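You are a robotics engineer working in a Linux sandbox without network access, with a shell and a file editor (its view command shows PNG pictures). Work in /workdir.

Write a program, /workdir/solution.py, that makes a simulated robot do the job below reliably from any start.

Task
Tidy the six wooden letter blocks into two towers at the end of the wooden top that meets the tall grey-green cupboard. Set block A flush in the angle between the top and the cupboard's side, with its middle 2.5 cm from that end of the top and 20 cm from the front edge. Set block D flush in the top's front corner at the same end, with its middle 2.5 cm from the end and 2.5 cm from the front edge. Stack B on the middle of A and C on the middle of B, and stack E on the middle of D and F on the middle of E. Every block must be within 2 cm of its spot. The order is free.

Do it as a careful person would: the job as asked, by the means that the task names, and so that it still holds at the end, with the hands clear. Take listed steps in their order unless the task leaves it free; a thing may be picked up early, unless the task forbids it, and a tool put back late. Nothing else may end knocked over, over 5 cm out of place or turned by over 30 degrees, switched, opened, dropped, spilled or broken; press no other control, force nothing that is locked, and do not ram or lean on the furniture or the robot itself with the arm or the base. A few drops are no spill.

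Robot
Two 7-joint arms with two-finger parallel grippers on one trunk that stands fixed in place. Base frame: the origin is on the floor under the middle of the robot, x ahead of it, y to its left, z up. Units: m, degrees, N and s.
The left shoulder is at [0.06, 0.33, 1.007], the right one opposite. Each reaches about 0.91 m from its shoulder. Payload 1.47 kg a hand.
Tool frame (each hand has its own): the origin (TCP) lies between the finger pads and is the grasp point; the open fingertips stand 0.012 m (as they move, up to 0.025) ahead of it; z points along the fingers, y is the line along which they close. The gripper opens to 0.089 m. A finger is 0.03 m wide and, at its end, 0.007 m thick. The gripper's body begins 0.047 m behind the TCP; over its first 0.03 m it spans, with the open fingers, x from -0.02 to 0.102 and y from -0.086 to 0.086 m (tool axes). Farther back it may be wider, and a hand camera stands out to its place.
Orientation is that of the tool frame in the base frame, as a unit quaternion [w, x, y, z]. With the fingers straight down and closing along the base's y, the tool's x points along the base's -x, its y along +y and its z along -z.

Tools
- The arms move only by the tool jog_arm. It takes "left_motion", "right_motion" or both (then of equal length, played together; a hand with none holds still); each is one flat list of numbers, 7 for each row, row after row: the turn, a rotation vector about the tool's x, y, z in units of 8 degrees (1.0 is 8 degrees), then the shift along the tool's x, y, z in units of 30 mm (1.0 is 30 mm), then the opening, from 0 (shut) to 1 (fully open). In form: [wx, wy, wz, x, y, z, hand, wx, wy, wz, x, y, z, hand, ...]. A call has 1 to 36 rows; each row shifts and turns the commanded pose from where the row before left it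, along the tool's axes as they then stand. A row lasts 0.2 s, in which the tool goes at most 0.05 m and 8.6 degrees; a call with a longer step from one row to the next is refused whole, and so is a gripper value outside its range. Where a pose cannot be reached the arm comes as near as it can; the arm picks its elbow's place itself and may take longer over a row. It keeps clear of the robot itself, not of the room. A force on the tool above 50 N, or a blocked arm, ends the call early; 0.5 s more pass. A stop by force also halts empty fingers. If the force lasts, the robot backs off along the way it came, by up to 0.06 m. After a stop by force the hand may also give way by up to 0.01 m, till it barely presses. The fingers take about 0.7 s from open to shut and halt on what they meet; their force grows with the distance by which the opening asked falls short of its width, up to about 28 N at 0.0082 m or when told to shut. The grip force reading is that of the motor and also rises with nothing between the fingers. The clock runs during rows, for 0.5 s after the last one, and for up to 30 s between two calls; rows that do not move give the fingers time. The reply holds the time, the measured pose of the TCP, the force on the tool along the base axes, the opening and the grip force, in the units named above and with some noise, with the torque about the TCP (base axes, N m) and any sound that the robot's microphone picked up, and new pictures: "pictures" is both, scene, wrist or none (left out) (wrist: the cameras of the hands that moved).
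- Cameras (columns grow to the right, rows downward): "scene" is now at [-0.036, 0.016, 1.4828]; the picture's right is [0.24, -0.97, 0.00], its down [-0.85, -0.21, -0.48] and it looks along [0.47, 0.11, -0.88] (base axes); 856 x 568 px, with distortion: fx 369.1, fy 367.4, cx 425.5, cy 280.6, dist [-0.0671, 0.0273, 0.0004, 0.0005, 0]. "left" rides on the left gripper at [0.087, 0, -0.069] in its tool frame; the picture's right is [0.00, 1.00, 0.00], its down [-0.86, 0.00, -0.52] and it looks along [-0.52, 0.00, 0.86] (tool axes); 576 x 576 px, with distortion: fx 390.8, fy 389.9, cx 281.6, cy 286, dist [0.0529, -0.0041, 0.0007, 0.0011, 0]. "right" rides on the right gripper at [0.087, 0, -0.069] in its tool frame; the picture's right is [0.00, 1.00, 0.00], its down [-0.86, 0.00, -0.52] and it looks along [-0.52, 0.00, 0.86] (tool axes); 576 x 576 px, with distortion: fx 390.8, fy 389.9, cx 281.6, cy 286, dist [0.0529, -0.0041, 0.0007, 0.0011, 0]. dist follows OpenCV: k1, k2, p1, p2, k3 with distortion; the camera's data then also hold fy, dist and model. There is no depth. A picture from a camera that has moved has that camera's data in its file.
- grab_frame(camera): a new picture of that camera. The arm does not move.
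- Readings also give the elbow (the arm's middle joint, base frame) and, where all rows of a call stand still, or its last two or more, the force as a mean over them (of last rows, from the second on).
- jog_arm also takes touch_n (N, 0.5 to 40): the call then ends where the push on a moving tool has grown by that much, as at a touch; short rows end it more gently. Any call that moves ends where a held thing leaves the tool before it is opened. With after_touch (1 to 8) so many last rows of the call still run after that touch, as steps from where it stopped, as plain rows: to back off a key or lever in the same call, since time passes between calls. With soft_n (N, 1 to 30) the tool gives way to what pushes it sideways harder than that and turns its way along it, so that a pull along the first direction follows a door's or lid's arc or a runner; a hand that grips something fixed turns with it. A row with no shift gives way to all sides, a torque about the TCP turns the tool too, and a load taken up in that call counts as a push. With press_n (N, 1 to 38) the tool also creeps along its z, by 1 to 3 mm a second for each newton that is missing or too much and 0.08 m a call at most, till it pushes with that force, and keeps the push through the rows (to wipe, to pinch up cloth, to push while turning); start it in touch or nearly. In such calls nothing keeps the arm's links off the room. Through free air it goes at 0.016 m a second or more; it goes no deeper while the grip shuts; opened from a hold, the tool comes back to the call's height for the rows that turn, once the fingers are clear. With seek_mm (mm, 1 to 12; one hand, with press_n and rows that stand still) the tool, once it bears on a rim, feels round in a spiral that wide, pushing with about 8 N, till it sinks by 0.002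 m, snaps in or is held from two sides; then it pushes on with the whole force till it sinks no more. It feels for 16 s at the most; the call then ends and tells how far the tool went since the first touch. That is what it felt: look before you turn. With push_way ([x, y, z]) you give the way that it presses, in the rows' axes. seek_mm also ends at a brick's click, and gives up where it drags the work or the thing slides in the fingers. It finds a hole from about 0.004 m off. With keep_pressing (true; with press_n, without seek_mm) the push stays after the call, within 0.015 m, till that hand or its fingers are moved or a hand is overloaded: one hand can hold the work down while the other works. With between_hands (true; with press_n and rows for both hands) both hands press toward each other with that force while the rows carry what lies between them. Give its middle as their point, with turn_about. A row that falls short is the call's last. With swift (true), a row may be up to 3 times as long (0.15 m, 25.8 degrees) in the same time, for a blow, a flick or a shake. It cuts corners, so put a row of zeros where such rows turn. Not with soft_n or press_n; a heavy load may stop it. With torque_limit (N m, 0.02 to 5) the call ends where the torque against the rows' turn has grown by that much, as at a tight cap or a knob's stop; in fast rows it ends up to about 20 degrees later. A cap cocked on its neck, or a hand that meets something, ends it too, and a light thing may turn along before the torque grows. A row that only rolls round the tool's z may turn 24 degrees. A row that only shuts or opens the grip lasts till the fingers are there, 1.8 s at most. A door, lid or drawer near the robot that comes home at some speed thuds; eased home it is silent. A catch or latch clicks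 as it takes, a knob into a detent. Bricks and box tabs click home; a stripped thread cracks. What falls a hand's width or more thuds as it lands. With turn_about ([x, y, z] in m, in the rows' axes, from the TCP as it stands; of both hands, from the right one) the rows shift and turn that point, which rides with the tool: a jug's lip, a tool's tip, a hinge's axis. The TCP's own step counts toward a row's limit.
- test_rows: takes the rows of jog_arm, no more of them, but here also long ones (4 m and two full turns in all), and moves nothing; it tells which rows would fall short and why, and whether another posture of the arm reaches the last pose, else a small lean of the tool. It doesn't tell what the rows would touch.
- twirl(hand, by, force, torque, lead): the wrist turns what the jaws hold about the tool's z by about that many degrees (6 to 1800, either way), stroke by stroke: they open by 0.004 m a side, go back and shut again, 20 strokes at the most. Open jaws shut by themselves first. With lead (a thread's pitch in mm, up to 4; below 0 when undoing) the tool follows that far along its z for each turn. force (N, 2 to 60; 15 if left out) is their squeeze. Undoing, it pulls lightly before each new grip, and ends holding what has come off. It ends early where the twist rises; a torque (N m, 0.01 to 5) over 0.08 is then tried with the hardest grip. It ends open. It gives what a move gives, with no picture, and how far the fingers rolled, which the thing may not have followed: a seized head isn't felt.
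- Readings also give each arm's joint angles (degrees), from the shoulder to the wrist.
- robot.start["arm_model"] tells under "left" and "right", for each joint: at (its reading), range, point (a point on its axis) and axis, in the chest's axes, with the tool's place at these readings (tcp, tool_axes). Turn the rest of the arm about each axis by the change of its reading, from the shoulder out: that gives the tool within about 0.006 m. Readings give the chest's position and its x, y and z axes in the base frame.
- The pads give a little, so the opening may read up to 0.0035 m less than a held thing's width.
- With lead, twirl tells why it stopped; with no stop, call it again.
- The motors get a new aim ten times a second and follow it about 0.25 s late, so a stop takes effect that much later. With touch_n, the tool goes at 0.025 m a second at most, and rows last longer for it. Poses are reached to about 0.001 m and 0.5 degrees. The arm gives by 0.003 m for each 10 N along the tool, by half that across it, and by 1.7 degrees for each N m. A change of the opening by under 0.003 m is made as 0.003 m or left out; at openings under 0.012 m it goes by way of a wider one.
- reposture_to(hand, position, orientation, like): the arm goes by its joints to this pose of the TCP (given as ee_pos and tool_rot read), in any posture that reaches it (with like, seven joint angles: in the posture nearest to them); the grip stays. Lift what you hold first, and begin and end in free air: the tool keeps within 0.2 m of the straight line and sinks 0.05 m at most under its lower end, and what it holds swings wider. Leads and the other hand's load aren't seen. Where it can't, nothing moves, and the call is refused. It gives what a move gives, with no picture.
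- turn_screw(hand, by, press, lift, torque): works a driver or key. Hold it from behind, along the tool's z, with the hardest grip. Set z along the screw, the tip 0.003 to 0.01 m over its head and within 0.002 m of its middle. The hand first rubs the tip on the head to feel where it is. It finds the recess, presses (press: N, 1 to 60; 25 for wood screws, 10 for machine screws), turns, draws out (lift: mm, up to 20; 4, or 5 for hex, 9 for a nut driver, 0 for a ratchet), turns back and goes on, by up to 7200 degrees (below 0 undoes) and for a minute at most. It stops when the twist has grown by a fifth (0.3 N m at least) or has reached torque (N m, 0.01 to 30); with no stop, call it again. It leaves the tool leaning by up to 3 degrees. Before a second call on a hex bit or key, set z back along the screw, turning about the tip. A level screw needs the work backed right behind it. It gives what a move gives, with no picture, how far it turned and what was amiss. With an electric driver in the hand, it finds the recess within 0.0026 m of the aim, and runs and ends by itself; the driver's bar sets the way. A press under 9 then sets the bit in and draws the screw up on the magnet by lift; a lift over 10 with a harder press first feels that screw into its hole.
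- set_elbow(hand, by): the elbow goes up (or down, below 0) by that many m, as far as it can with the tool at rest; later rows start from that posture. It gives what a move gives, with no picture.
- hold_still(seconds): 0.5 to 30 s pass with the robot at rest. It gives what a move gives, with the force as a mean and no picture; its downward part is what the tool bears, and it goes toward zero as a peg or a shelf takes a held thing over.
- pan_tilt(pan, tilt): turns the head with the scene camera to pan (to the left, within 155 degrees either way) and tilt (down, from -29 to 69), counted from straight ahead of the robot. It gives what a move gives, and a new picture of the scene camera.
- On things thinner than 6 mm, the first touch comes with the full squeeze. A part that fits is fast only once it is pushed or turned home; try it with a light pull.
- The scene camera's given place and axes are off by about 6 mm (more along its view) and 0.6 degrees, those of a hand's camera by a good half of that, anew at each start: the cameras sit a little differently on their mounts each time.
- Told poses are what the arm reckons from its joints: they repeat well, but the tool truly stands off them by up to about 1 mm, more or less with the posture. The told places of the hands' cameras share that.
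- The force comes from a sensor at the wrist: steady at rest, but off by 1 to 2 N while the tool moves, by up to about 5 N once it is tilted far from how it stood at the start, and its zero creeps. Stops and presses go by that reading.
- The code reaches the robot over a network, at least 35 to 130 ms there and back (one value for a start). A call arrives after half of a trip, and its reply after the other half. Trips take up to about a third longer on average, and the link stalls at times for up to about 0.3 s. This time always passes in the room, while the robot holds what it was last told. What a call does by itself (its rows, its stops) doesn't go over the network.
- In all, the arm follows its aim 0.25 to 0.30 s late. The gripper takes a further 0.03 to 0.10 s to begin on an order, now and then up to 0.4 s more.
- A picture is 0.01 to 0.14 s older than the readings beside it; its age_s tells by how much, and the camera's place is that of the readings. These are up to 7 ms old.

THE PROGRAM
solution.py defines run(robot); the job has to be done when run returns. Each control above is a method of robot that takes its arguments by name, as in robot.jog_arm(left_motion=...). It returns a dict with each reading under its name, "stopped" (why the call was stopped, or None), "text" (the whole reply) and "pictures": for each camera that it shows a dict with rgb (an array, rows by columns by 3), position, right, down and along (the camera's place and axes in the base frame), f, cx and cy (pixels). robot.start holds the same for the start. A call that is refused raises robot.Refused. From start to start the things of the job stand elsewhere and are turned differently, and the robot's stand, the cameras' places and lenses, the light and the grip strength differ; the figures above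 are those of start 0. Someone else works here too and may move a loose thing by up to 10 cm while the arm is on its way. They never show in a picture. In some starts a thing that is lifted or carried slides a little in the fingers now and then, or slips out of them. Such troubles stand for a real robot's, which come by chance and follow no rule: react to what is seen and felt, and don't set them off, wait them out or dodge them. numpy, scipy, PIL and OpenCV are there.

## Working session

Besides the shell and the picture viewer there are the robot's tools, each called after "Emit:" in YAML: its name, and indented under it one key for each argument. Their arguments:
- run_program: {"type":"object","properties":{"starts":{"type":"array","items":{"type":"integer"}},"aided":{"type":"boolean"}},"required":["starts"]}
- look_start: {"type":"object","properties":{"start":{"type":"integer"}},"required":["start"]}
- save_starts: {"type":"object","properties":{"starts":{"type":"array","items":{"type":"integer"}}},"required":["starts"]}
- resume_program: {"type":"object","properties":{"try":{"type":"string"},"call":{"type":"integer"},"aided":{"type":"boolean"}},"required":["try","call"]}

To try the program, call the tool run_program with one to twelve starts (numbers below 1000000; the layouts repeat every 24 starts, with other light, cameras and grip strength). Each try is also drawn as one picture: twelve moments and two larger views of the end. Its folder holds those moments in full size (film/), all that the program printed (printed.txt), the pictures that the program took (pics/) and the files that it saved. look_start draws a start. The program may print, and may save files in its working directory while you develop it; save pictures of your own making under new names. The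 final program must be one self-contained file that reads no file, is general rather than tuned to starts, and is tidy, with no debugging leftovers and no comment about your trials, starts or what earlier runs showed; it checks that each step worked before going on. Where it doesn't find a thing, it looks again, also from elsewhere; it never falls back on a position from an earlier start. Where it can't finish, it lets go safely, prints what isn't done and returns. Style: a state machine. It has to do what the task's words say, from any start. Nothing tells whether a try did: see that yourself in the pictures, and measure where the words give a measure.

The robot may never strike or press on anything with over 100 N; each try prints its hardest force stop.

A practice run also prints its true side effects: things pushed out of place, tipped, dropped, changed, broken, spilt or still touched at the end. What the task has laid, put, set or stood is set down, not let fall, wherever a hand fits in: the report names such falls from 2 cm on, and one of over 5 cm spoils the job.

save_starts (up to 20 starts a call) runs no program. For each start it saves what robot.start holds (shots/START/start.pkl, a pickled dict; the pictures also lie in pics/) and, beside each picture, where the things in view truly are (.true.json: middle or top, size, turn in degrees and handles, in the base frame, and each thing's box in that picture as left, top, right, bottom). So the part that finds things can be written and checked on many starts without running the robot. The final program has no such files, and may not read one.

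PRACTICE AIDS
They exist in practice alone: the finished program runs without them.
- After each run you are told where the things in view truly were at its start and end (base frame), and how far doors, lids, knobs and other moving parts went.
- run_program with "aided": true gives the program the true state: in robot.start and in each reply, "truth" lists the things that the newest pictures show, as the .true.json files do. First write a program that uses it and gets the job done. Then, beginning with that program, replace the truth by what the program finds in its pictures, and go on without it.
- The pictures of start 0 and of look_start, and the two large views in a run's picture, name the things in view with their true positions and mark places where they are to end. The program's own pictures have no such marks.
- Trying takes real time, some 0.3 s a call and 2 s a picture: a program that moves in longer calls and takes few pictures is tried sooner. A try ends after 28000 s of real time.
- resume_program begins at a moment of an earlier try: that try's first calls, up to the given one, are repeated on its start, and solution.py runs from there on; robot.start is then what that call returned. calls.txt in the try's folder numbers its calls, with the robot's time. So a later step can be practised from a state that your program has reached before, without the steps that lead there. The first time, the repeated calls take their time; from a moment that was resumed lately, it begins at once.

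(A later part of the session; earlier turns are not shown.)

Emit:
run_program:
  starts: [53331,408412,14717,864006,186655,600608,2433,296290,945443,96972,528037,7214]
  aided: false

```text
start 53331: the program ran to its end; ended at 451 s after 161 calls; force stops 0; side effects: none; picture: runs/031_start53331/film.png
truly, at the start (base frame, m): letter block middle [0.75, 0.179, 0.87], turned 90.0 degrees; letter block middle [0.75, -0.001, 0.87], turned 90.0 degrees; letter block middle [0.638, 0.012, 0.87], turned 104.0 degrees; letter block middle [0.63, 0.179, 0.87], turned 90.0 degrees; letter block middle [0.76, 0.089, 0.87], turned 90.0 degrees; letter block middle [0.632, 0.075, 0.87], turned -165.0 degrees; used nappy middle [0.66, 0.3, 0.877]
truly, at the end (base frame, m): letter block middle [0.755, -0.248, 0.87], turned 16.0 degrees; letter block middle [0.755, -0.249, 0.91], turned 16.0 degrees; letter block middle [0.754, -0.249, 0.95], turned 20.0 degrees; letter block middle [0.58, -0.248, 0.87], turned 90.0 degrees; letter block middle [0.582, -0.248, 0.91], turned 89.0 degrees; letter block middle [0.582, -0.249, 0.95], turned 180.0 degrees; linen cupboard door middle [0.688, -0.534, 1.07], turned to 0.0 degrees (shut 0.0, open 100.0); fresh nappy middle [0.65, 0.48, 0.861]
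truly, parts that move: linen cupboard door turns from 0 (shut) to 100 (open) degrees: 0 at the start, 0 to 0 on the way, 0 at the end; wipes warmer power button slides from 0 (shut) to 2 (open) mm: -0 at the start, -0 to -0 on the way, -0 at the end; wipes warmer lid turns from 0 (shut) to 105 (open) degrees: -0 at the start, -0 to -0 on the way, -0 at the end; baby scale tare button slides from 0 (shut) to 2 (open) mm: -0 at the start, -0 to -0 on the way, -0 at the end; bath thermometer power button slides from 0 (shut) to 2 (open) mm: -0 at the start, -0 to -0 on the way, -0 at the end; top care drawer slides from 0 (shut) to 376 (open) mm: 0 at the start, 0 to 0 on the way, 0 at the end; cleaning cupboard door turns from 0 (shut) to 100 (open) degrees: 0 at the start, 0 to 0 on the way, 0 at the end
Block A slipped out of the fingers.
Both towers stand.

start 408412: the program ran to its end; ended at 262 s after 109 calls; force stops 0; side effects: none; picture: runs/031_start408412/film.png
truly, at the start (base frame, m): letter block middle [0.562, 0.304, 0.87], turned 83.0 degrees; letter block middle [0.55, 0.115, 0.87], turned 90.0 degrees; letter block middle [0.43, 0.115, 0.87], turned 90.0 degrees; letter block middle [0.43, 0.295, 0.87], turned 90.0 degrees; letter block middle [0.567, 0.214, 0.87], turned 37.0 degrees; letter block middle [0.44, 0.205, 0.87], turned 90.0 degrees; used nappy middle [0.46, 0.4, 0.877]; baby scale tare button middle [0.544, 0.53, 0.877], slid to -0.0 (shut 0.0, open 0.002); fresh nappy middle [0.45, 0.58, 0.861]; wipes warmer lid middle [0.739, 0.11, 0.959], turned to -0.0 degrees (shut 0.0, open 105.0); wipes warmer power button middle [0.661, 0.18, 0.87], slid to -0.0 (shut 0.0, open 0.002); wipes warmer middle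 [0.737, 0.11, 0.901], turned -90.0 degrees; bath thermometer power button middle [0.44, 0.745, 0.875], slid to -0.0 (shut 0.0, open 0.002); linen cupboard door middle [0.488, -0.434, 1.07], turned to 0.0 degrees (shut 0.0, open 100.0); baby scale middle [0.704, 0.62, 0.901], turned -90.0 degrees; wipes warmer cord middle [0.857, -0.006, 0.898]
truly, at the end (base frame, m): letter block middle [0.557, -0.146, 0.87], turned -90.0 degrees; letter block middle [0.557, -0.146, 0.91], turned 90.0 degrees; letter block middle [0.557, -0.146, 0.95], turned 90.0 degrees; letter block middle [0.38, -0.149, 0.87], turned 0.0 degrees; letter block middle [0.381, -0.15, 0.91], turned 0.0 degrees; letter block middle [0.381, -0.15, 0.95], turned 90.0 degrees; linen cupboard door middle [0.488, -0.434, 1.07], turned to 0.0 degrees (shut 0.0, open 100.0); used nappy middle [0.46, 0.4, 0.877]; fresh nappy middle [0.45, 0.58, 0.861]; baby scale tare button middle [0.544, 0.53, 0.877], slid to -0.0 (shut 0.0, open 0.002); folded bath towel middle [0.674, -0.332, 1.032], turned -90.0 degrees; bath thermometer middle [0.44, 0.786, 0.862], turned 90.0 degrees; folded bath towel middle [0.677, -0.329, 0.97], turned -89.0 degrees; folded bath towel middle [0.677, -0.333, 0.908], turned -91.0 degrees
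truly, parts that move: baby scale tare button slides from 0 (shut) to 2 (open) mm: -0 at the start, -0 to -0 on the way, -0 at the end; wipes warmer lid turns from 0 (shut) to 105 (open) degrees: -0 at the start, -0 to -0 on the way, -0 at the end; wipes warmer power button slides from 0 (shut) to 2 (open) mm: -0 at the start, -0 to -0 on the way, -0 at the end; bath thermometer power button slides from 0 (shut) to 2 (open) mm: -0 at the start, -0 to -0 on the way, -0 at the end; linen cupboard door turns from 0 (shut) to 100 (open) degrees: 0 at the start, 0 to 0 on the way, 0 at the end; top care drawer slides from 0 (shut) to 376 (open) mm: 0 at the start, 0 to 0 on the way, 0 at the end; cleaning cupboard door turns from 0 (shut) to 100 (open) degrees: 0 at the start, 0 to 0 on the way, 0 at the end
Both towers stand.

start 14717: the program ran to its end; ended at 564 s after 222 calls; force stops 0; side effects: none; picture: runs/031_start14717/film.png
truly, at the start (base frame, m): letter block middle [0.612, 0.288, 0.87], turned -88.0 degrees; letter block middle [0.598, 0.124, 0.87], turned 105.0 degrees; letter block middle [0.477, 0.124, 0.87], turned 167.0 degrees; letter block middle [0.48, 0.29, 0.87], turned 90.0 degrees; letter block middle [0.61, 0.2, 0.87], turned 90.0 degrees; letter block middle [0.497, 0.218, 0.87], turned 172.0 degrees; used nappy middle [0.51, 0.4, 0.877]; linen cupboard door middle [0.538, -0.434, 1.07], turned to 0.0 degrees (shut 0.0, open 100.0); baby scale tare button middle [0.594, 0.53, 0.877], slid to -0.0 (shut 0.0, open 0.002); fresh nappy middle [0.5, 0.58, 0.861]; wipes warmer lid middle [0.789, 0.11, 0.959], turned to -0.0 degrees (shut 0.0, open 105.0); wipes warmer power button middle [0.711, 0.18, 0.87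], slid to -0.0 (shut 0.0, open 0.002)
truly, at the end (base frame, m): letter block middle [0.607, -0.147, 0.87], turned 179.0 degrees; letter block middle [0.608, -0.147, 0.91], turned 90.0 degrees; letter block middle [0.608, -0.149, 0.95], turned -90.0 degrees; letter block middle [0.432, -0.148, 0.87], turned 0.0 degrees; letter block middle [0.434, -0.149, 0.91], turned -90.0 degrees; letter block middle [0.436, -0.149, 0.95], turned 90.0 degrees; linen cupboard door middle [0.538, -0.434, 1.07], turned to 0.0 degrees (shut 0.0, open 100.0); used nappy middle [0.51, 0.4, 0.877]; fresh nappy middle [0.5, 0.58, 0.861]; baby scale tare button middle [0.594, 0.53, 0.877], slid to -0.0 (shut 0.0, open 0.002)
truly, parts that move: linen cupboard door turns from 0 (shut) to 100 (open) degrees: 0 at the start, 0 to 0 on the way, 0 at the end; baby scale tare button slides from 0 (shut) to 2 (open) mm: -0 at the start, -0 to -0 on the way, -0 at the end; wipes warmer lid turns from 0 (shut) to 105 (open) degrees: -0 at the start, -0 to -0 on the way, -0 at the end; wipes warmer power button slides from 0 (shut) to 2 (open) mm: -0 at the start, -0 to -0 on the way, -0 at the end; bath thermometer power button slides from 0 (shut) to 2 (open) mm: -0 at the start, -0 to -0 on the way, -0 at the end; top care drawer slides from 0 (shut) to 376 (open) mm: 0 at the start, 0 to 0 on the way, 0 at the end; cleaning cupboard door turns from 0 (shut) to 100 (open) degrees: 0 at the start, 0 to 0 on the way, 0 at the end
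Block D slipped out of the fingers.
Block E slipped out of the fingers.
Block F slipped out of the fingers.
Both towers stand.

start 864006: the program ran to its end; ended at 382 s after 158 calls; force stops 0; side effects: none; picture: runs/031_start864006/film.png
truly, at the start (base frame, m): letter block middle [0.6, 0.204, 0.87], turned 90.0 degrees; letter block middle [0.6, 0.024, 0.87], turned 90.0 degrees; letter block middle [0.475, 0.006, 0.87], turned -146.0 degrees; letter block middle [0.48, 0.204, 0.87], turned 90.0 degrees; letter block middle [0.619, 0.106, 0.87], turned -62.0 degrees; letter block middle [0.497, 0.123, 0.87], turned -169.0 degrees; used nappy middle [0.51, 0.35, 0.877]; fresh nappy middle [0.5, 0.53, 0.861]; wipes warmer power button middle [0.711, 0.13, 0.87], slid to -0.0 (shut 0.0, open 0.002); linen cupboard door middle [0.538, -0.484, 1.07], turned to 0.0 degrees (shut 0.0, open 100.0)
truly, at the end (base frame, m): letter block middle [0.608, -0.198, 0.87], turned -1.0 degrees; letter block middle [0.608, -0.197, 0.91], turned 90.0 degrees; letter block middle [0.608, -0.196, 0.95], turned -180.0 degrees; letter block middle [0.432, -0.205, 0.87], turned 90.0 degrees; letter block middle [0.433, -0.205, 0.91], turned -90.0 degrees; letter block middle [0.434, -0.204, 0.95], turned -180.0 degrees; linen cupboard door middle [0.538, -0.484, 1.07], turned to 0.0 degrees (shut 0.0, open 100.0); fresh nappy middle [0.5, 0.53, 0.861]; used nappy middle [0.51, 0.35, 0.877]; baby scale tare button middle [0.594, 0.48, 0.877], slid to -0.0 (shut 0.0, open 0.002); bath thermometer middle [0.49, 0.736, 0.862], turned 90.0 degrees
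truly, parts that move: wipes warmer power button slides from 0 (shut) to 2 (open) mm: -0 at the start, -0 to -0 on the way, -0 at the end; linen cupboard door turns from 0 (shut) to 100 (open) degrees: 0 at the start, 0 to 0 on the way, 0 at the end; bath thermometer power button slides from 0 (shut) to 2 (open) mm: -0 at the start, -0 to -0 on the way, -0 at the end; baby scale tare button slides from 0 (shut) to 2 (open) mm: -0 at the start, -0 to -0 on the way, -0 at the end; wipes warmer lid turns from 0 (shut) to 105 (open) degrees: -0 at the start, -0 to -0 on the way, -0 at the end; cleaning cupboard door turns from 0 (shut) to 100 (open) degrees: 0 at the start, 0 to 0 on the way, 0 at the end
Block B slipped out of the fingers.
Both towers stand.

start 186655: the program ran to its end; ended at 268 s after 110 calls; force stops 0; side effects: none; picture: runs/031_start186655/film.png
truly, at the start (base frame, m): letter block middle [0.6, 0.24, 0.87], turned 90.0 degrees; letter block middle [0.6, 0.06, 0.87], turned 90.0 degrees; letter block middle [0.48, 0.06, 0.87], turned 90.0 degrees; letter block middle [0.48, 0.24, 0.87], turned 90.0 degrees; letter block middle [0.593, 0.157, 0.87], turned 54.0 degrees; letter block middle [0.504, 0.169, 0.87], turned -41.0 degrees; used nappy middle [0.51, 0.35, 0.877]; linen cupboard door middle [0.538, -0.484, 1.07], turned to 0.0 degrees (shut 0.0, open 100.0); fresh nappy middle [0.5, 0.53, 0.861]
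truly, at the end (base frame, m): letter block middle [0.604, -0.2, 0.87], turned -90.0 degrees; letter block middle [0.604, -0.2, 0.91], turned 90.0 degrees; letter block middle [0.604, -0.2, 0.95], turned 180.0 degrees; letter block middle [0.43, -0.199, 0.87], turned 0.0 degrees; letter block middle [0.431, -0.2, 0.91], turned 0.0 degrees; letter block middle [0.433, -0.201, 0.95], turned -91.0 degrees; linen cupboard door middle [0.538, -0.484, 1.07], turned to 0.0 degrees (shut 0.0, open 100.0); fresh nappy middle [0.5, 0.53, 0.861]; used nappy middle [0.51, 0.35, 0.877]; baby scale tare button middle [0.594, 0.48, 0.877], slid to -0.0 (shut 0.0, open 0.002); bath thermometer middle [0.49, 0.736, 0.862], turned 90.0 degrees
truly, parts that move: linen cupboard door turns from 0 (shut) to 100 (open) degrees: 0 at the start, 0 to 0 on the way, 0 at the end; bath thermometer power button slides from 0 (shut) to 2 (open) mm: -0 at the start, -0 to -0 on the way, -0 at the end; baby scale tare button slides from 0 (shut) to 2 (open) mm: -0 at the start, -0 to -0 on the way, -0 at the end; wipes warmer power button slides from 0 (shut) to 2 (open) mm: -0 at the start, -0 to -0 on the way, -0 at the end; wipes warmer lid turns from 0 (shut) to 105 (open) degrees: -0 at the start, -0 to -0 on the way, -0 at the end; cleaning cupboard door turns from 0 (shut) to 100 (open) degrees: 0 at the start, 0 to 0 on the way, 0 at the end; top care drawer slides from 0 (shut) to 376 (open) mm: 0 at the start, 0 to 0 on the way, 0 at the end
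Both towers stand.

start 600608: the program ran to its end; ended at 250 s after 110 calls; force stops 0; side effects: none; picture: runs/031_start600608/film.png
truly, at the start (base frame, m): letter block middle [0.659, 0.135, 0.87], turned -94.0 degrees; letter block middle [0.662, -0.041, 0.87], turned -6.0 degrees; letter block middle [0.531, -0.022, 0.87], turned 162.0 degrees; letter block middle [0.53, 0.146, 0.87], turned 90.0 degrees; letter block middle [0.668, 0.058, 0.87], turned 169.0 degrees; letter block middle [0.548, 0.047, 0.87], turned 100.0 degrees; used nappy middle [0.56, 0.3, 0.877]; linen cupboard door middle [0.588, -0.534, 1.07], turned to 0.0 degrees (shut 0.0, open 100.0)
truly, at the end (base frame, m): letter block middle [0.655, -0.249, 0.87], turned -180.0 degrees; letter block middle [0.655, -0.25, 0.91], turned -90.0 degrees; letter block middle [0.655, -0.249, 0.95], turned -180.0 degrees; letter block middle [0.482, -0.247, 0.87], turned 90.0 degrees; letter block middle [0.482, -0.248, 0.91], turned 90.0 degrees; letter block middle [0.482, -0.247, 0.95], turned 90.0 degrees; linen cupboard door middle [0.588, -0.534, 1.07], turned to 0.0 degrees (shut 0.0, open 100.0); fresh nappy middle [0.55, 0.48, 0.861]; used nappy middle [0.56, 0.3, 0.877]; bath thermometer power button middle [0.54, 0.645, 0.875], slid to -0.0 (shut 0.0, open 0.002); bath thermometer middle [0.54, 0.686, 0.862], turned 90.0 degrees; baby scale tare button middle [0.644, 0.43, 0.877], slid to -0.0 (shut 0.0, open 0.002)
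truly, parts that move: linen cupboard door turns from 0 (shut) to 100 (open) degrees: 0 at the start, 0 to 0 on the way, 0 at the end; bath thermometer power button slides from 0 (shut) to 2 (open) mm: -0 at the start, -0 to -0 on the way, -0 at the end; baby scale tare button slides from 0 (shut) to 2 (open) mm: -0 at the start, -0 to -0 on the way, -0 at the end; wipes warmer power button slides from 0 (shut) to 2 (open) mm: -0 at the start, -0 to -0 on the way, -0 at the end; wipes warmer lid turns from 0 (shut) to 105 (open) degrees: -0 at the start, -0 to -0 on the way, -0 at the end; cleaning cupboard door turns from 0 (shut) to 100 (open) degrees: 0 at the start, 0 to 0 on the way, 0 at the end
Both towers stand.

start 2433: the program ran to its end; ended at 269 s after 113 calls; force stops 0; side effects: none; picture: runs/031_start2433/film.png
truly, at the start (base frame, m): letter block middle [0.6, 0.307, 0.87], turned 90.0 degrees; letter block middle [0.6, 0.127, 0.87], turned 90.0 degrees; letter block middle [0.48, 0.127, 0.87], turned 90.0 degrees; letter block middle [0.48, 0.307, 0.87], turned 90.0 degrees; letter block middle [0.61, 0.217, 0.87], turned 90.0 degrees; letter block middle [0.504, 0.235, 0.87], turned 154.0 degrees; used nappy middle [0.51, 0.4, 0.877]; wipes warmer lid middle [0.789, 0.11, 0.959], turned to -0.0 degrees (shut 0.0, open 105.0); wipes warmer power button middle [0.711, 0.18, 0.87], slid to -0.0 (shut 0.0, open 0.002); wipes warmer middle [0.788, 0.11, 0.901], turned -90.0 degrees; baby scale tare button middle [0.594, 0.53, 0.877], slid to -0.0 (shut 0.0, open 0.002); linen cupboard door middle [0.538, -0.434, 1.07], turned to 0.0 degrees (shut 0.0, open 100.0); fresh nappy middle [0.5, 0.58, 0.861]
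truly, at the end (base frame, m): letter block middle [0.605, -0.148, 0.87], turned -90.0 degrees; letter block middle [0.605, -0.148, 0.91], turned 90.0 degrees; letter block middle [0.605, -0.148, 0.95], turned 180.0 degrees; letter block middle [0.429, -0.149, 0.87], turned -1.0 degrees; letter block middle [0.429, -0.149, 0.91], turned 90.0 degrees; letter block middle [0.43, -0.15, 0.95], turned 90.0 degrees; linen cupboard door middle [0.538, -0.434, 1.07], turned to 0.0 degrees (shut 0.0, open 100.0); used nappy middle [0.51, 0.4, 0.877]; fresh nappy middle [0.5, 0.58, 0.861]; baby scale tare button middle [0.594, 0.53, 0.877], slid to -0.0 (shut 0.0, open 0.002)
truly, parts that move: wipes warmer lid turns from 0 (shut) to 105 (open) degrees: -0 at the start, -0 to -0 on the way, -0 at the end; wipes warmer power button slides from 0 (shut) to 2 (open) mm: -0 at the start, -0 to -0 on the way, -0 at the end; baby scale tare button slides from 0 (shut) to 2 (open) mm: -0 at the start, -0 to -0 on the way, -0 at the end; linen cupboard door turns from 0 (shut) to 100 (open) degrees: 0 at the start, 0 to 0 on the way, 0 at the end; bath thermometer power button slides from 0 (shut) to 2 (open) mm: -0 at the start, -0 to -0 on the way, -0 at the end; top care drawer slides from 0 (shut) to 376 (open) mm: 0 at the start, 0 to 0 on the way, 0 at the end; cleaning cupboard door turns from 0 (shut) to 100 (open) degrees: 0 at the start, 0 to 0 on the way, 0 at the end
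Both towers stand.

start 296290: the program ran to its end; ended at 313 s after 135 calls; force stops 0; side effects: none; picture: runs/031_start296290/film.png
truly, at the start (base frame, m): letter block middle [0.605, 0.177, 0.87], turned -86.0 degrees; letter block middle [0.6, 0.014, 0.87], turned 90.0 degrees; letter block middle [0.48, 0.014, 0.87], turned 90.0 degrees; letter block middle [0.48, 0.194, 0.87], turned 90.0 degrees; letter block middle [0.605, 0.093, 0.87], turned 50.0 degrees; letter block middle [0.507, 0.095, 0.87], turned -129.0 degrees; used nappy middle [0.51, 0.35, 0.877]; baby scale tare button middle [0.594, 0.48, 0.877], slid to -0.0 (shut 0.0, open 0.002); fresh nappy middle [0.5, 0.53, 0.861]; wipes warmer power button middle [0.711, 0.13, 0.87], slid to -0.0 (shut 0.0, open 0.002); linen cupboard door middle [0.538, -0.484, 1.07], turned to 0.0 degrees (shut 0.0, open 100.0)
truly, at the end (base frame, m): letter block middle [0.606, -0.199, 0.87], turned 90.0 degrees; letter block middle [0.607, -0.198, 0.91], turned 90.0 degrees; letter block middle [0.609, -0.197, 0.95], turned 90.0 degrees; letter block middle [0.433, -0.2, 0.87], turned 90.0 degrees; letter block middle [0.433, -0.199, 0.91], turned 0.0 degrees; letter block middle [0.433, -0.2, 0.95], turned 180.0 degrees; linen cupboard door middle [0.538, -0.484, 1.07], turned to 0.0 degrees (shut 0.0, open 100.0); fresh nappy middle [0.5, 0.53, 0.861]; used nappy middle [0.51, 0.35, 0.877]; baby scale tare button middle [0.594, 0.48, 0.877], slid to -0.0 (shut 0.0, open 0.002); bath thermometer middle [0.49, 0.736, 0.862], turned 90.0 degrees
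truly, parts that move: baby scale tare button slides from 0 (shut) to 2 (open) mm: -0 at the start, -0 to -0 on the way, -0 at the end; wipes warmer power button slides from 0 (shut) to 2 (open) mm: -0 at the start, -0 to -0 on the way, -0 at the end; linen cupboard door turns from 0 (shut) to 100 (open) degrees: 0 at the start, 0 to 0 on the way, 0 at the end; bath thermometer power button slides from 0 (shut) to 2 (open) mm: -0 at the start, -0 to -0 on the way, -0 at the end; wipes warmer lid turns from 0 (shut) to 105 (open) degrees: -0 at the start, -0 to -0 on the way, -0 at the end; cleaning cupboard door turns from 0 (shut) to 100 (open) degrees: 0 at the start, 0 to 0 on the way, 0 at the end
Block D slipped out of the fingers.
Both towers stand.

start 945443: the program ran to its end; ended at 251 s after 109 calls; force stops 0; side effects: none; picture: runs/031_start945443/film.png
truly, at the start (base frame, m): letter block middle [0.6, 0.18, 0.87], turned 90.0 degrees; letter block middle [0.6, 0.0, 0.87], turned 90.0 degrees; letter block middle [0.48, 0.0, 0.87], turned 90.0 degrees; letter block middle [0.48, 0.18, 0.87], turned 90.0 degrees; letter block middle [0.59, 0.086, 0.87], turned 149.0 degrees; letter block middle [0.497, 0.077, 0.87], turned -114.0 degrees; used nappy middle [0.51, 0.35, 0.877]; linen cupboard door middle [0.538, -0.484, 1.07], turned to 0.0 degrees (shut 0.0, open 100.0)
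truly, at the end (base frame, m): letter block middle [0.606, -0.197, 0.87], turned -90.0 degrees; letter block middle [0.606, -0.196, 0.91], turned 90.0 degrees; letter block middle [0.606, -0.197, 0.95], turned 90.0 degrees; letter block middle [0.43, -0.197, 0.87], turned 90.0 degrees; letter block middle [0.431, -0.198, 0.91], turned 90.0 degrees; letter block middle [0.431, -0.199, 0.95], turned -90.0 degrees; linen cupboard door middle [0.538, -0.484, 1.07], turned to 0.0 degrees (shut 0.0, open 100.0); fresh nappy middle [0.5, 0.53, 0.861]; used nappy middle [0.51, 0.35, 0.877]; baby scale tare button middle [0.594, 0.48, 0.877], slid to -0.0 (shut 0.0, open 0.002); bath thermometer middle [0.49, 0.736, 0.862], turned 90.0 degrees
truly, parts that move: linen cupboard door turns from 0 (shut) to 100 (open) degrees: 0 at the start, 0 to 0 on the way, 0 at the end; baby scale tare button slides from 0 (shut) to 2 (open) mm: -0 at the start, -0 to -0 on the way, -0 at the end; bath thermometer power button slides from 0 (shut) to 2 (open) mm: -0 at the start, -0 to -0 on the way, -0 at the end; wipes warmer power button slides from 0 (shut) to 2 (open) mm: -0 at the start, -0 to -0 on the way, -0 at the end; wipes warmer lid turns from 0 (shut) to 105 (open) degrees: -0 at the start, -0 to -0 on the way, -0 at the end; cleaning cupboard door turns from 0 (shut) to 100 (open) degrees: 0 at the start, 0 to 0 on the way, 0 at the end
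Both towers stand.

start 96972: the program ran to its end; ended at 370 s after 159 calls; force stops 0; side effects: none; picture: runs/031_start96972/film.png
truly, at the start (base frame, m): letter block middle [0.55, 0.282, 0.87], turned 90.0 degrees; letter block middle [0.55, 0.102, 0.87], turned 90.0 degrees; letter block middle [0.416, 0.1, 0.87], turned 178.0 degrees; letter block middle [0.43, 0.282, 0.87], turned 90.0 degrees; letter block middle [0.573, 0.18, 0.87], turned 142.0 degrees; letter block middle [0.44, 0.192, 0.87], turned 90.0 degrees; used nappy middle [0.46, 0.4, 0.877]; wipes warmer lid middle [0.739, 0.11, 0.959], turned to -0.0 degrees (shut 0.0, open 105.0); baby scale tare button middle [0.544, 0.53, 0.877], slid to -0.0 (shut 0.0, open 0.002); fresh nappy middle [0.45, 0.58, 0.861]; linen cupboard door middle [0.488, -0.434, 1.07], turned to 0.0 degrees (shut 0.0, open 100.0); wipes warmer power button middle [0.661, 0.18, 0.87], slid to -0.0 (shut 0.0, open 0.002); wipes warmer middle [0.737, 0.11, 0.901], turned -90.0 degrees
truly, at the end (base frame, m): letter block middle [0.556, -0.147, 0.87], turned 0.0 degrees; letter block middle [0.556, -0.147, 0.91], turned 90.0 degrees; letter block middle [0.556, -0.147, 0.95], turned -180.0 degrees; letter block middle [0.381, -0.147, 0.87], turned 0.0 degrees; letter block middle [0.38, -0.148, 0.91], turned 90.0 degrees; letter block middle [0.381, -0.148, 0.95], turned 90.0 degrees; linen cupboard door middle [0.488, -0.434, 1.07], turned to 0.0 degrees (shut 0.0, open 100.0); used nappy middle [0.46, 0.4, 0.877]; fresh nappy middle [0.45, 0.58, 0.861]; baby scale tare button middle [0.544, 0.53, 0.877], slid to -0.0 (shut 0.0, open 0.002); folded bath towel middle [0.674, -0.332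, 1.032], turned -90.0 degrees; bath thermometer middle [0.44, 0.786, 0.862], turned 90.0 degrees; folded bath towel middle [0.677, -0.329, 0.97], turned -89.0 degrees; folded bath towel middle [0.677, -0.333, 0.908], turned -91.0 degrees
truly, parts that move: wipes warmer lid turns from 0 (shut) to 105 (open) degrees: -0 at the start, -0 to -0 on the way, -0 at the end; baby scale tare button slides from 0 (shut) to 2 (open) mm: -0 at the start, -0 to -0 on the way, -0 at the end; linen cupboard door turns from 0 (shut) to 100 (open) degrees: 0 at the start, 0 to 0 on the way, 0 at the end; wipes warmer power button slides from 0 (shut) to 2 (open) mm: -0 at the start, -0 to -0 on the way, -0 at the end; bath thermometer power button slides from 0 (shut) to 2 (open) mm: -0 at the start, -0 to -0 on the way, -0 at the end; top care drawer slides from 0 (shut) to 376 (open) mm: 0 at the start, 0 to 0 on the way, 0 at the end; cleaning cupboard door turns from 0 (shut) to 100 (open) degrees: 0 at the start, 0 to 0 on the way, 0 at the end
Block C slipped out of the fingers.
Block D slipped out of the fingers.
Both towers stand.

start 528037: the program ran to its end; ended at 274 s after 113 calls; force stops 0; side effects: none; picture: runs/031_start528037/film.png
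truly, at the start (base frame, m): letter block middle [0.55, 0.26, 0.87], turned 90.0 degrees; letter block middle [0.567, 0.068, 0.87], turned 47.0 degrees; letter block middle [0.43, 0.08, 0.87], turned 90.0 degrees; letter block middle [0.43, 0.26, 0.87], turned 90.0 degrees; letter block middle [0.56, 0.17, 0.87], turned 90.0 degrees; letter block middle [0.45, 0.175, 0.87], turned 5.0 degrees; used nappy middle [0.46, 0.4, 0.877]; baby scale tare button middle [0.544, 0.53, 0.877], slid to -0.0 (shut 0.0, open 0.002); fresh nappy middle [0.45, 0.58, 0.861]; wipes warmer lid middle [0.739, 0.11, 0.959], turned to -0.0 degrees (shut 0.0, open 105.0); wipes warmer power button middle [0.661, 0.18, 0.87], slid to -0.0 (shut 0.0, open 0.002); linen cupboard door middle [0.488, -0.434, 1.07], turned to 0.0 degrees (shut 0.0, open 100.0); wipes warmer middle [0.738, 0.11, 0.901], turned -90.0 degrees
truly, at the end (base frame, m): letter block middle [0.556, -0.146, 0.87], turned 0.0 degrees; letter block middle [0.557, -0.144, 0.91], turned 0.0 degrees; letter block middle [0.557, -0.145, 0.95], turned -180.0 degrees; letter block middle [0.381, -0.145, 0.87], turned 90.0 degrees; letter block middle [0.382, -0.145, 0.91], turned 90.0 degrees; letter block middle [0.383, -0.145, 0.95], turned 1.0 degrees; linen cupboard door middle [0.488, -0.434, 1.07], turned to 0.0 degrees (shut 0.0, open 100.0); used nappy middle [0.46, 0.4, 0.877]; fresh nappy middle [0.45, 0.58, 0.861]; baby scale tare button middle [0.544, 0.53, 0.877], slid to -0.0 (shut 0.0, open 0.002); folded bath towel middle [0.674, -0.332, 1.032], turned -90.0 degrees; bath thermometer middle [0.44, 0.786, 0.862], turned 90.0 degrees; folded bath towel middle [0.677, -0.329, 0.97], turned -90.0 degrees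; folded bath towel middle [0.677, -0.333, 0.908], turned -91.0 degrees
truly, parts that move: baby scale tare button slides from 0 (shut) to 2 (open) mm: -0 at the start, -0 to -0 on the way, -0 at the end; wipes warmer lid turns from 0 (shut) to 105 (open) degrees: -0 at the start, -0 to -0 on the way, -0 at the end; wipes warmer power button slides from 0 (shut) to 2 (open) mm: -0 at the start, -0 to -0 on the way, -0 at the end; linen cupboard door turns from 0 (shut) to 100 (open) degrees: 0 at the start, 0 to 0 on the way, 0 at the end; bath thermometer power button slides from 0 (shut) to 2 (open) mm: -0 at the start, -0 to -0 on the way, -0 at the end; cleaning cupboard door turns from 0 (shut) to 100 (open) degrees: 0 at the start, 0 to 0 on the way, 0 at the end
Both towers stand.

start 7214: the program ran to its end; ended at 384 s after 163 calls; force stops 0; side effects: none; picture: runs/031_start7214/film.png
truly, at the start (base frame, m): letter block middle [0.55, 0.238, 0.87], turned 90.0 degrees; letter block middle [0.533, 0.068, 0.87], turned 83.0 degrees; letter block middle [0.43, 0.058, 0.87], turned 90.0 degrees; letter block middle [0.43, 0.238, 0.87], turned 90.0 degrees; letter block middle [0.56, 0.148, 0.87], turned 90.0 degrees; letter block middle [0.431, 0.134, 0.87], turned 6.0 degrees; wipes warmer lid middle [0.739, 0.11, 0.959], turned to -0.0 degrees (shut 0.0, open 105.0); used nappy middle [0.46, 0.4, 0.877]; wipes warmer power button middle [0.661, 0.18, 0.87], slid to -0.0 (shut 0.0, open 0.002); linen cupboard door middle [0.488, -0.434, 1.07], turned to 0.0 degrees (shut 0.0, open 100.0); wipes warmer middle [0.737, 0.11, 0.901], turned -90.0 degrees; wipes warmer plug middle [0.887, -0.03, 1.044], turned -90.0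 degrees
truly, at the end (base frame, m): letter block middle [0.556, -0.148, 0.87], turned 90.0 degrees; letter block middle [0.556, -0.149, 0.91], turned 90.0 degrees; letter block middle [0.557, -0.148, 0.95], turned 91.0 degrees; letter block middle [0.382, -0.149, 0.87], turned 90.0 degrees; letter block middle [0.382, -0.149, 0.91], turned 90.0 degrees; letter block middle [0.383, -0.149, 0.95], turned 0.0 degrees; linen cupboard door middle [0.488, -0.434, 1.07], turned to 0.0 degrees (shut 0.0, open 100.0); used nappy middle [0.46, 0.4, 0.877]; fresh nappy middle [0.45, 0.58, 0.861]; baby scale tare button middle [0.544, 0.53, 0.877], slid to -0.0 (shut 0.0, open 0.002); bath thermometer middle [0.44, 0.786, 0.862], turned 90.0 degrees
truly, parts that move: wipes warmer lid turns from 0 (shut) to 105 (open) degrees: -0 at the start, -0 to -0 on the way, -0 at the end; wipes warmer power button slides from 0 (shut) to 2 (open) mm: -0 at the start, -0 to -0 on the way, -0 at the end; linen cupboard door turns from 0 (shut) to 100 (open) degrees: 0 at the start, 0 to 0 on the way, 0 at the end; baby scale tare button slides from 0 (shut) to 2 (open) mm: -0 at the start, -0 to -0 on the way, -0 at the end; bath thermometer power button slides from 0 (shut) to 2 (open) mm: -0 at the start, -0 to -0 on the way, -0 at the end; cleaning cupboard door turns from 0 (shut) to 100 (open) degrees: 0 at the start, 0 to 0 on the way, 0 at the end
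Block D slipped out of the fingers.
Block E slipped out of the fingers.
Block E slipped out of the fingers.
Both towers stand.
```

```bash
cd /workdir && md5sum solution.py dev/sol.py && wc -l solution.py && python -m py_compile solution.py && echo compiled && grep -nE "open\(|truth|imwrite|np\.save|pickle|np\.load" solution.py; ls; ls dev | head -80
```

```text
3716c2bc6832d708331edbb7651085e1  solution.py
3716c2bc6832d708331edbb7651085e1  dev/sol.py
1798 solution.py
compiled
__pycache__
dev
pics
runs
shots
solution.py
start0
a1.py
avg.pkl
build.sh
e1.py
e2.py
e3.py
ed.py
ev.py
exp_lib.py
kin.py
lg.py
lint.py
m1.png
m2.png
mk.sh
mkres.py
mont.py
o1.txt
o2.txt
pc.py
shape.py
sol.py
src
st
t1.py
t10.py
t11.py
t12.py
t13.py
t14.py
t15.py
t16.py
t17.py
t18.py
t19.py
t2.py
t20.py
t21.py
t22.py
t23.py
t24.py
t25.py
t26.py
t27.py
t28.py
t29.py
t3.py
t4.py
t5.py
t6.py
t7.py
t8.py
t9.py
trace.py
vis0.py
wrap.py
x_corner.py
x_fetch.py
x_resume.py
x_tumble.py
```

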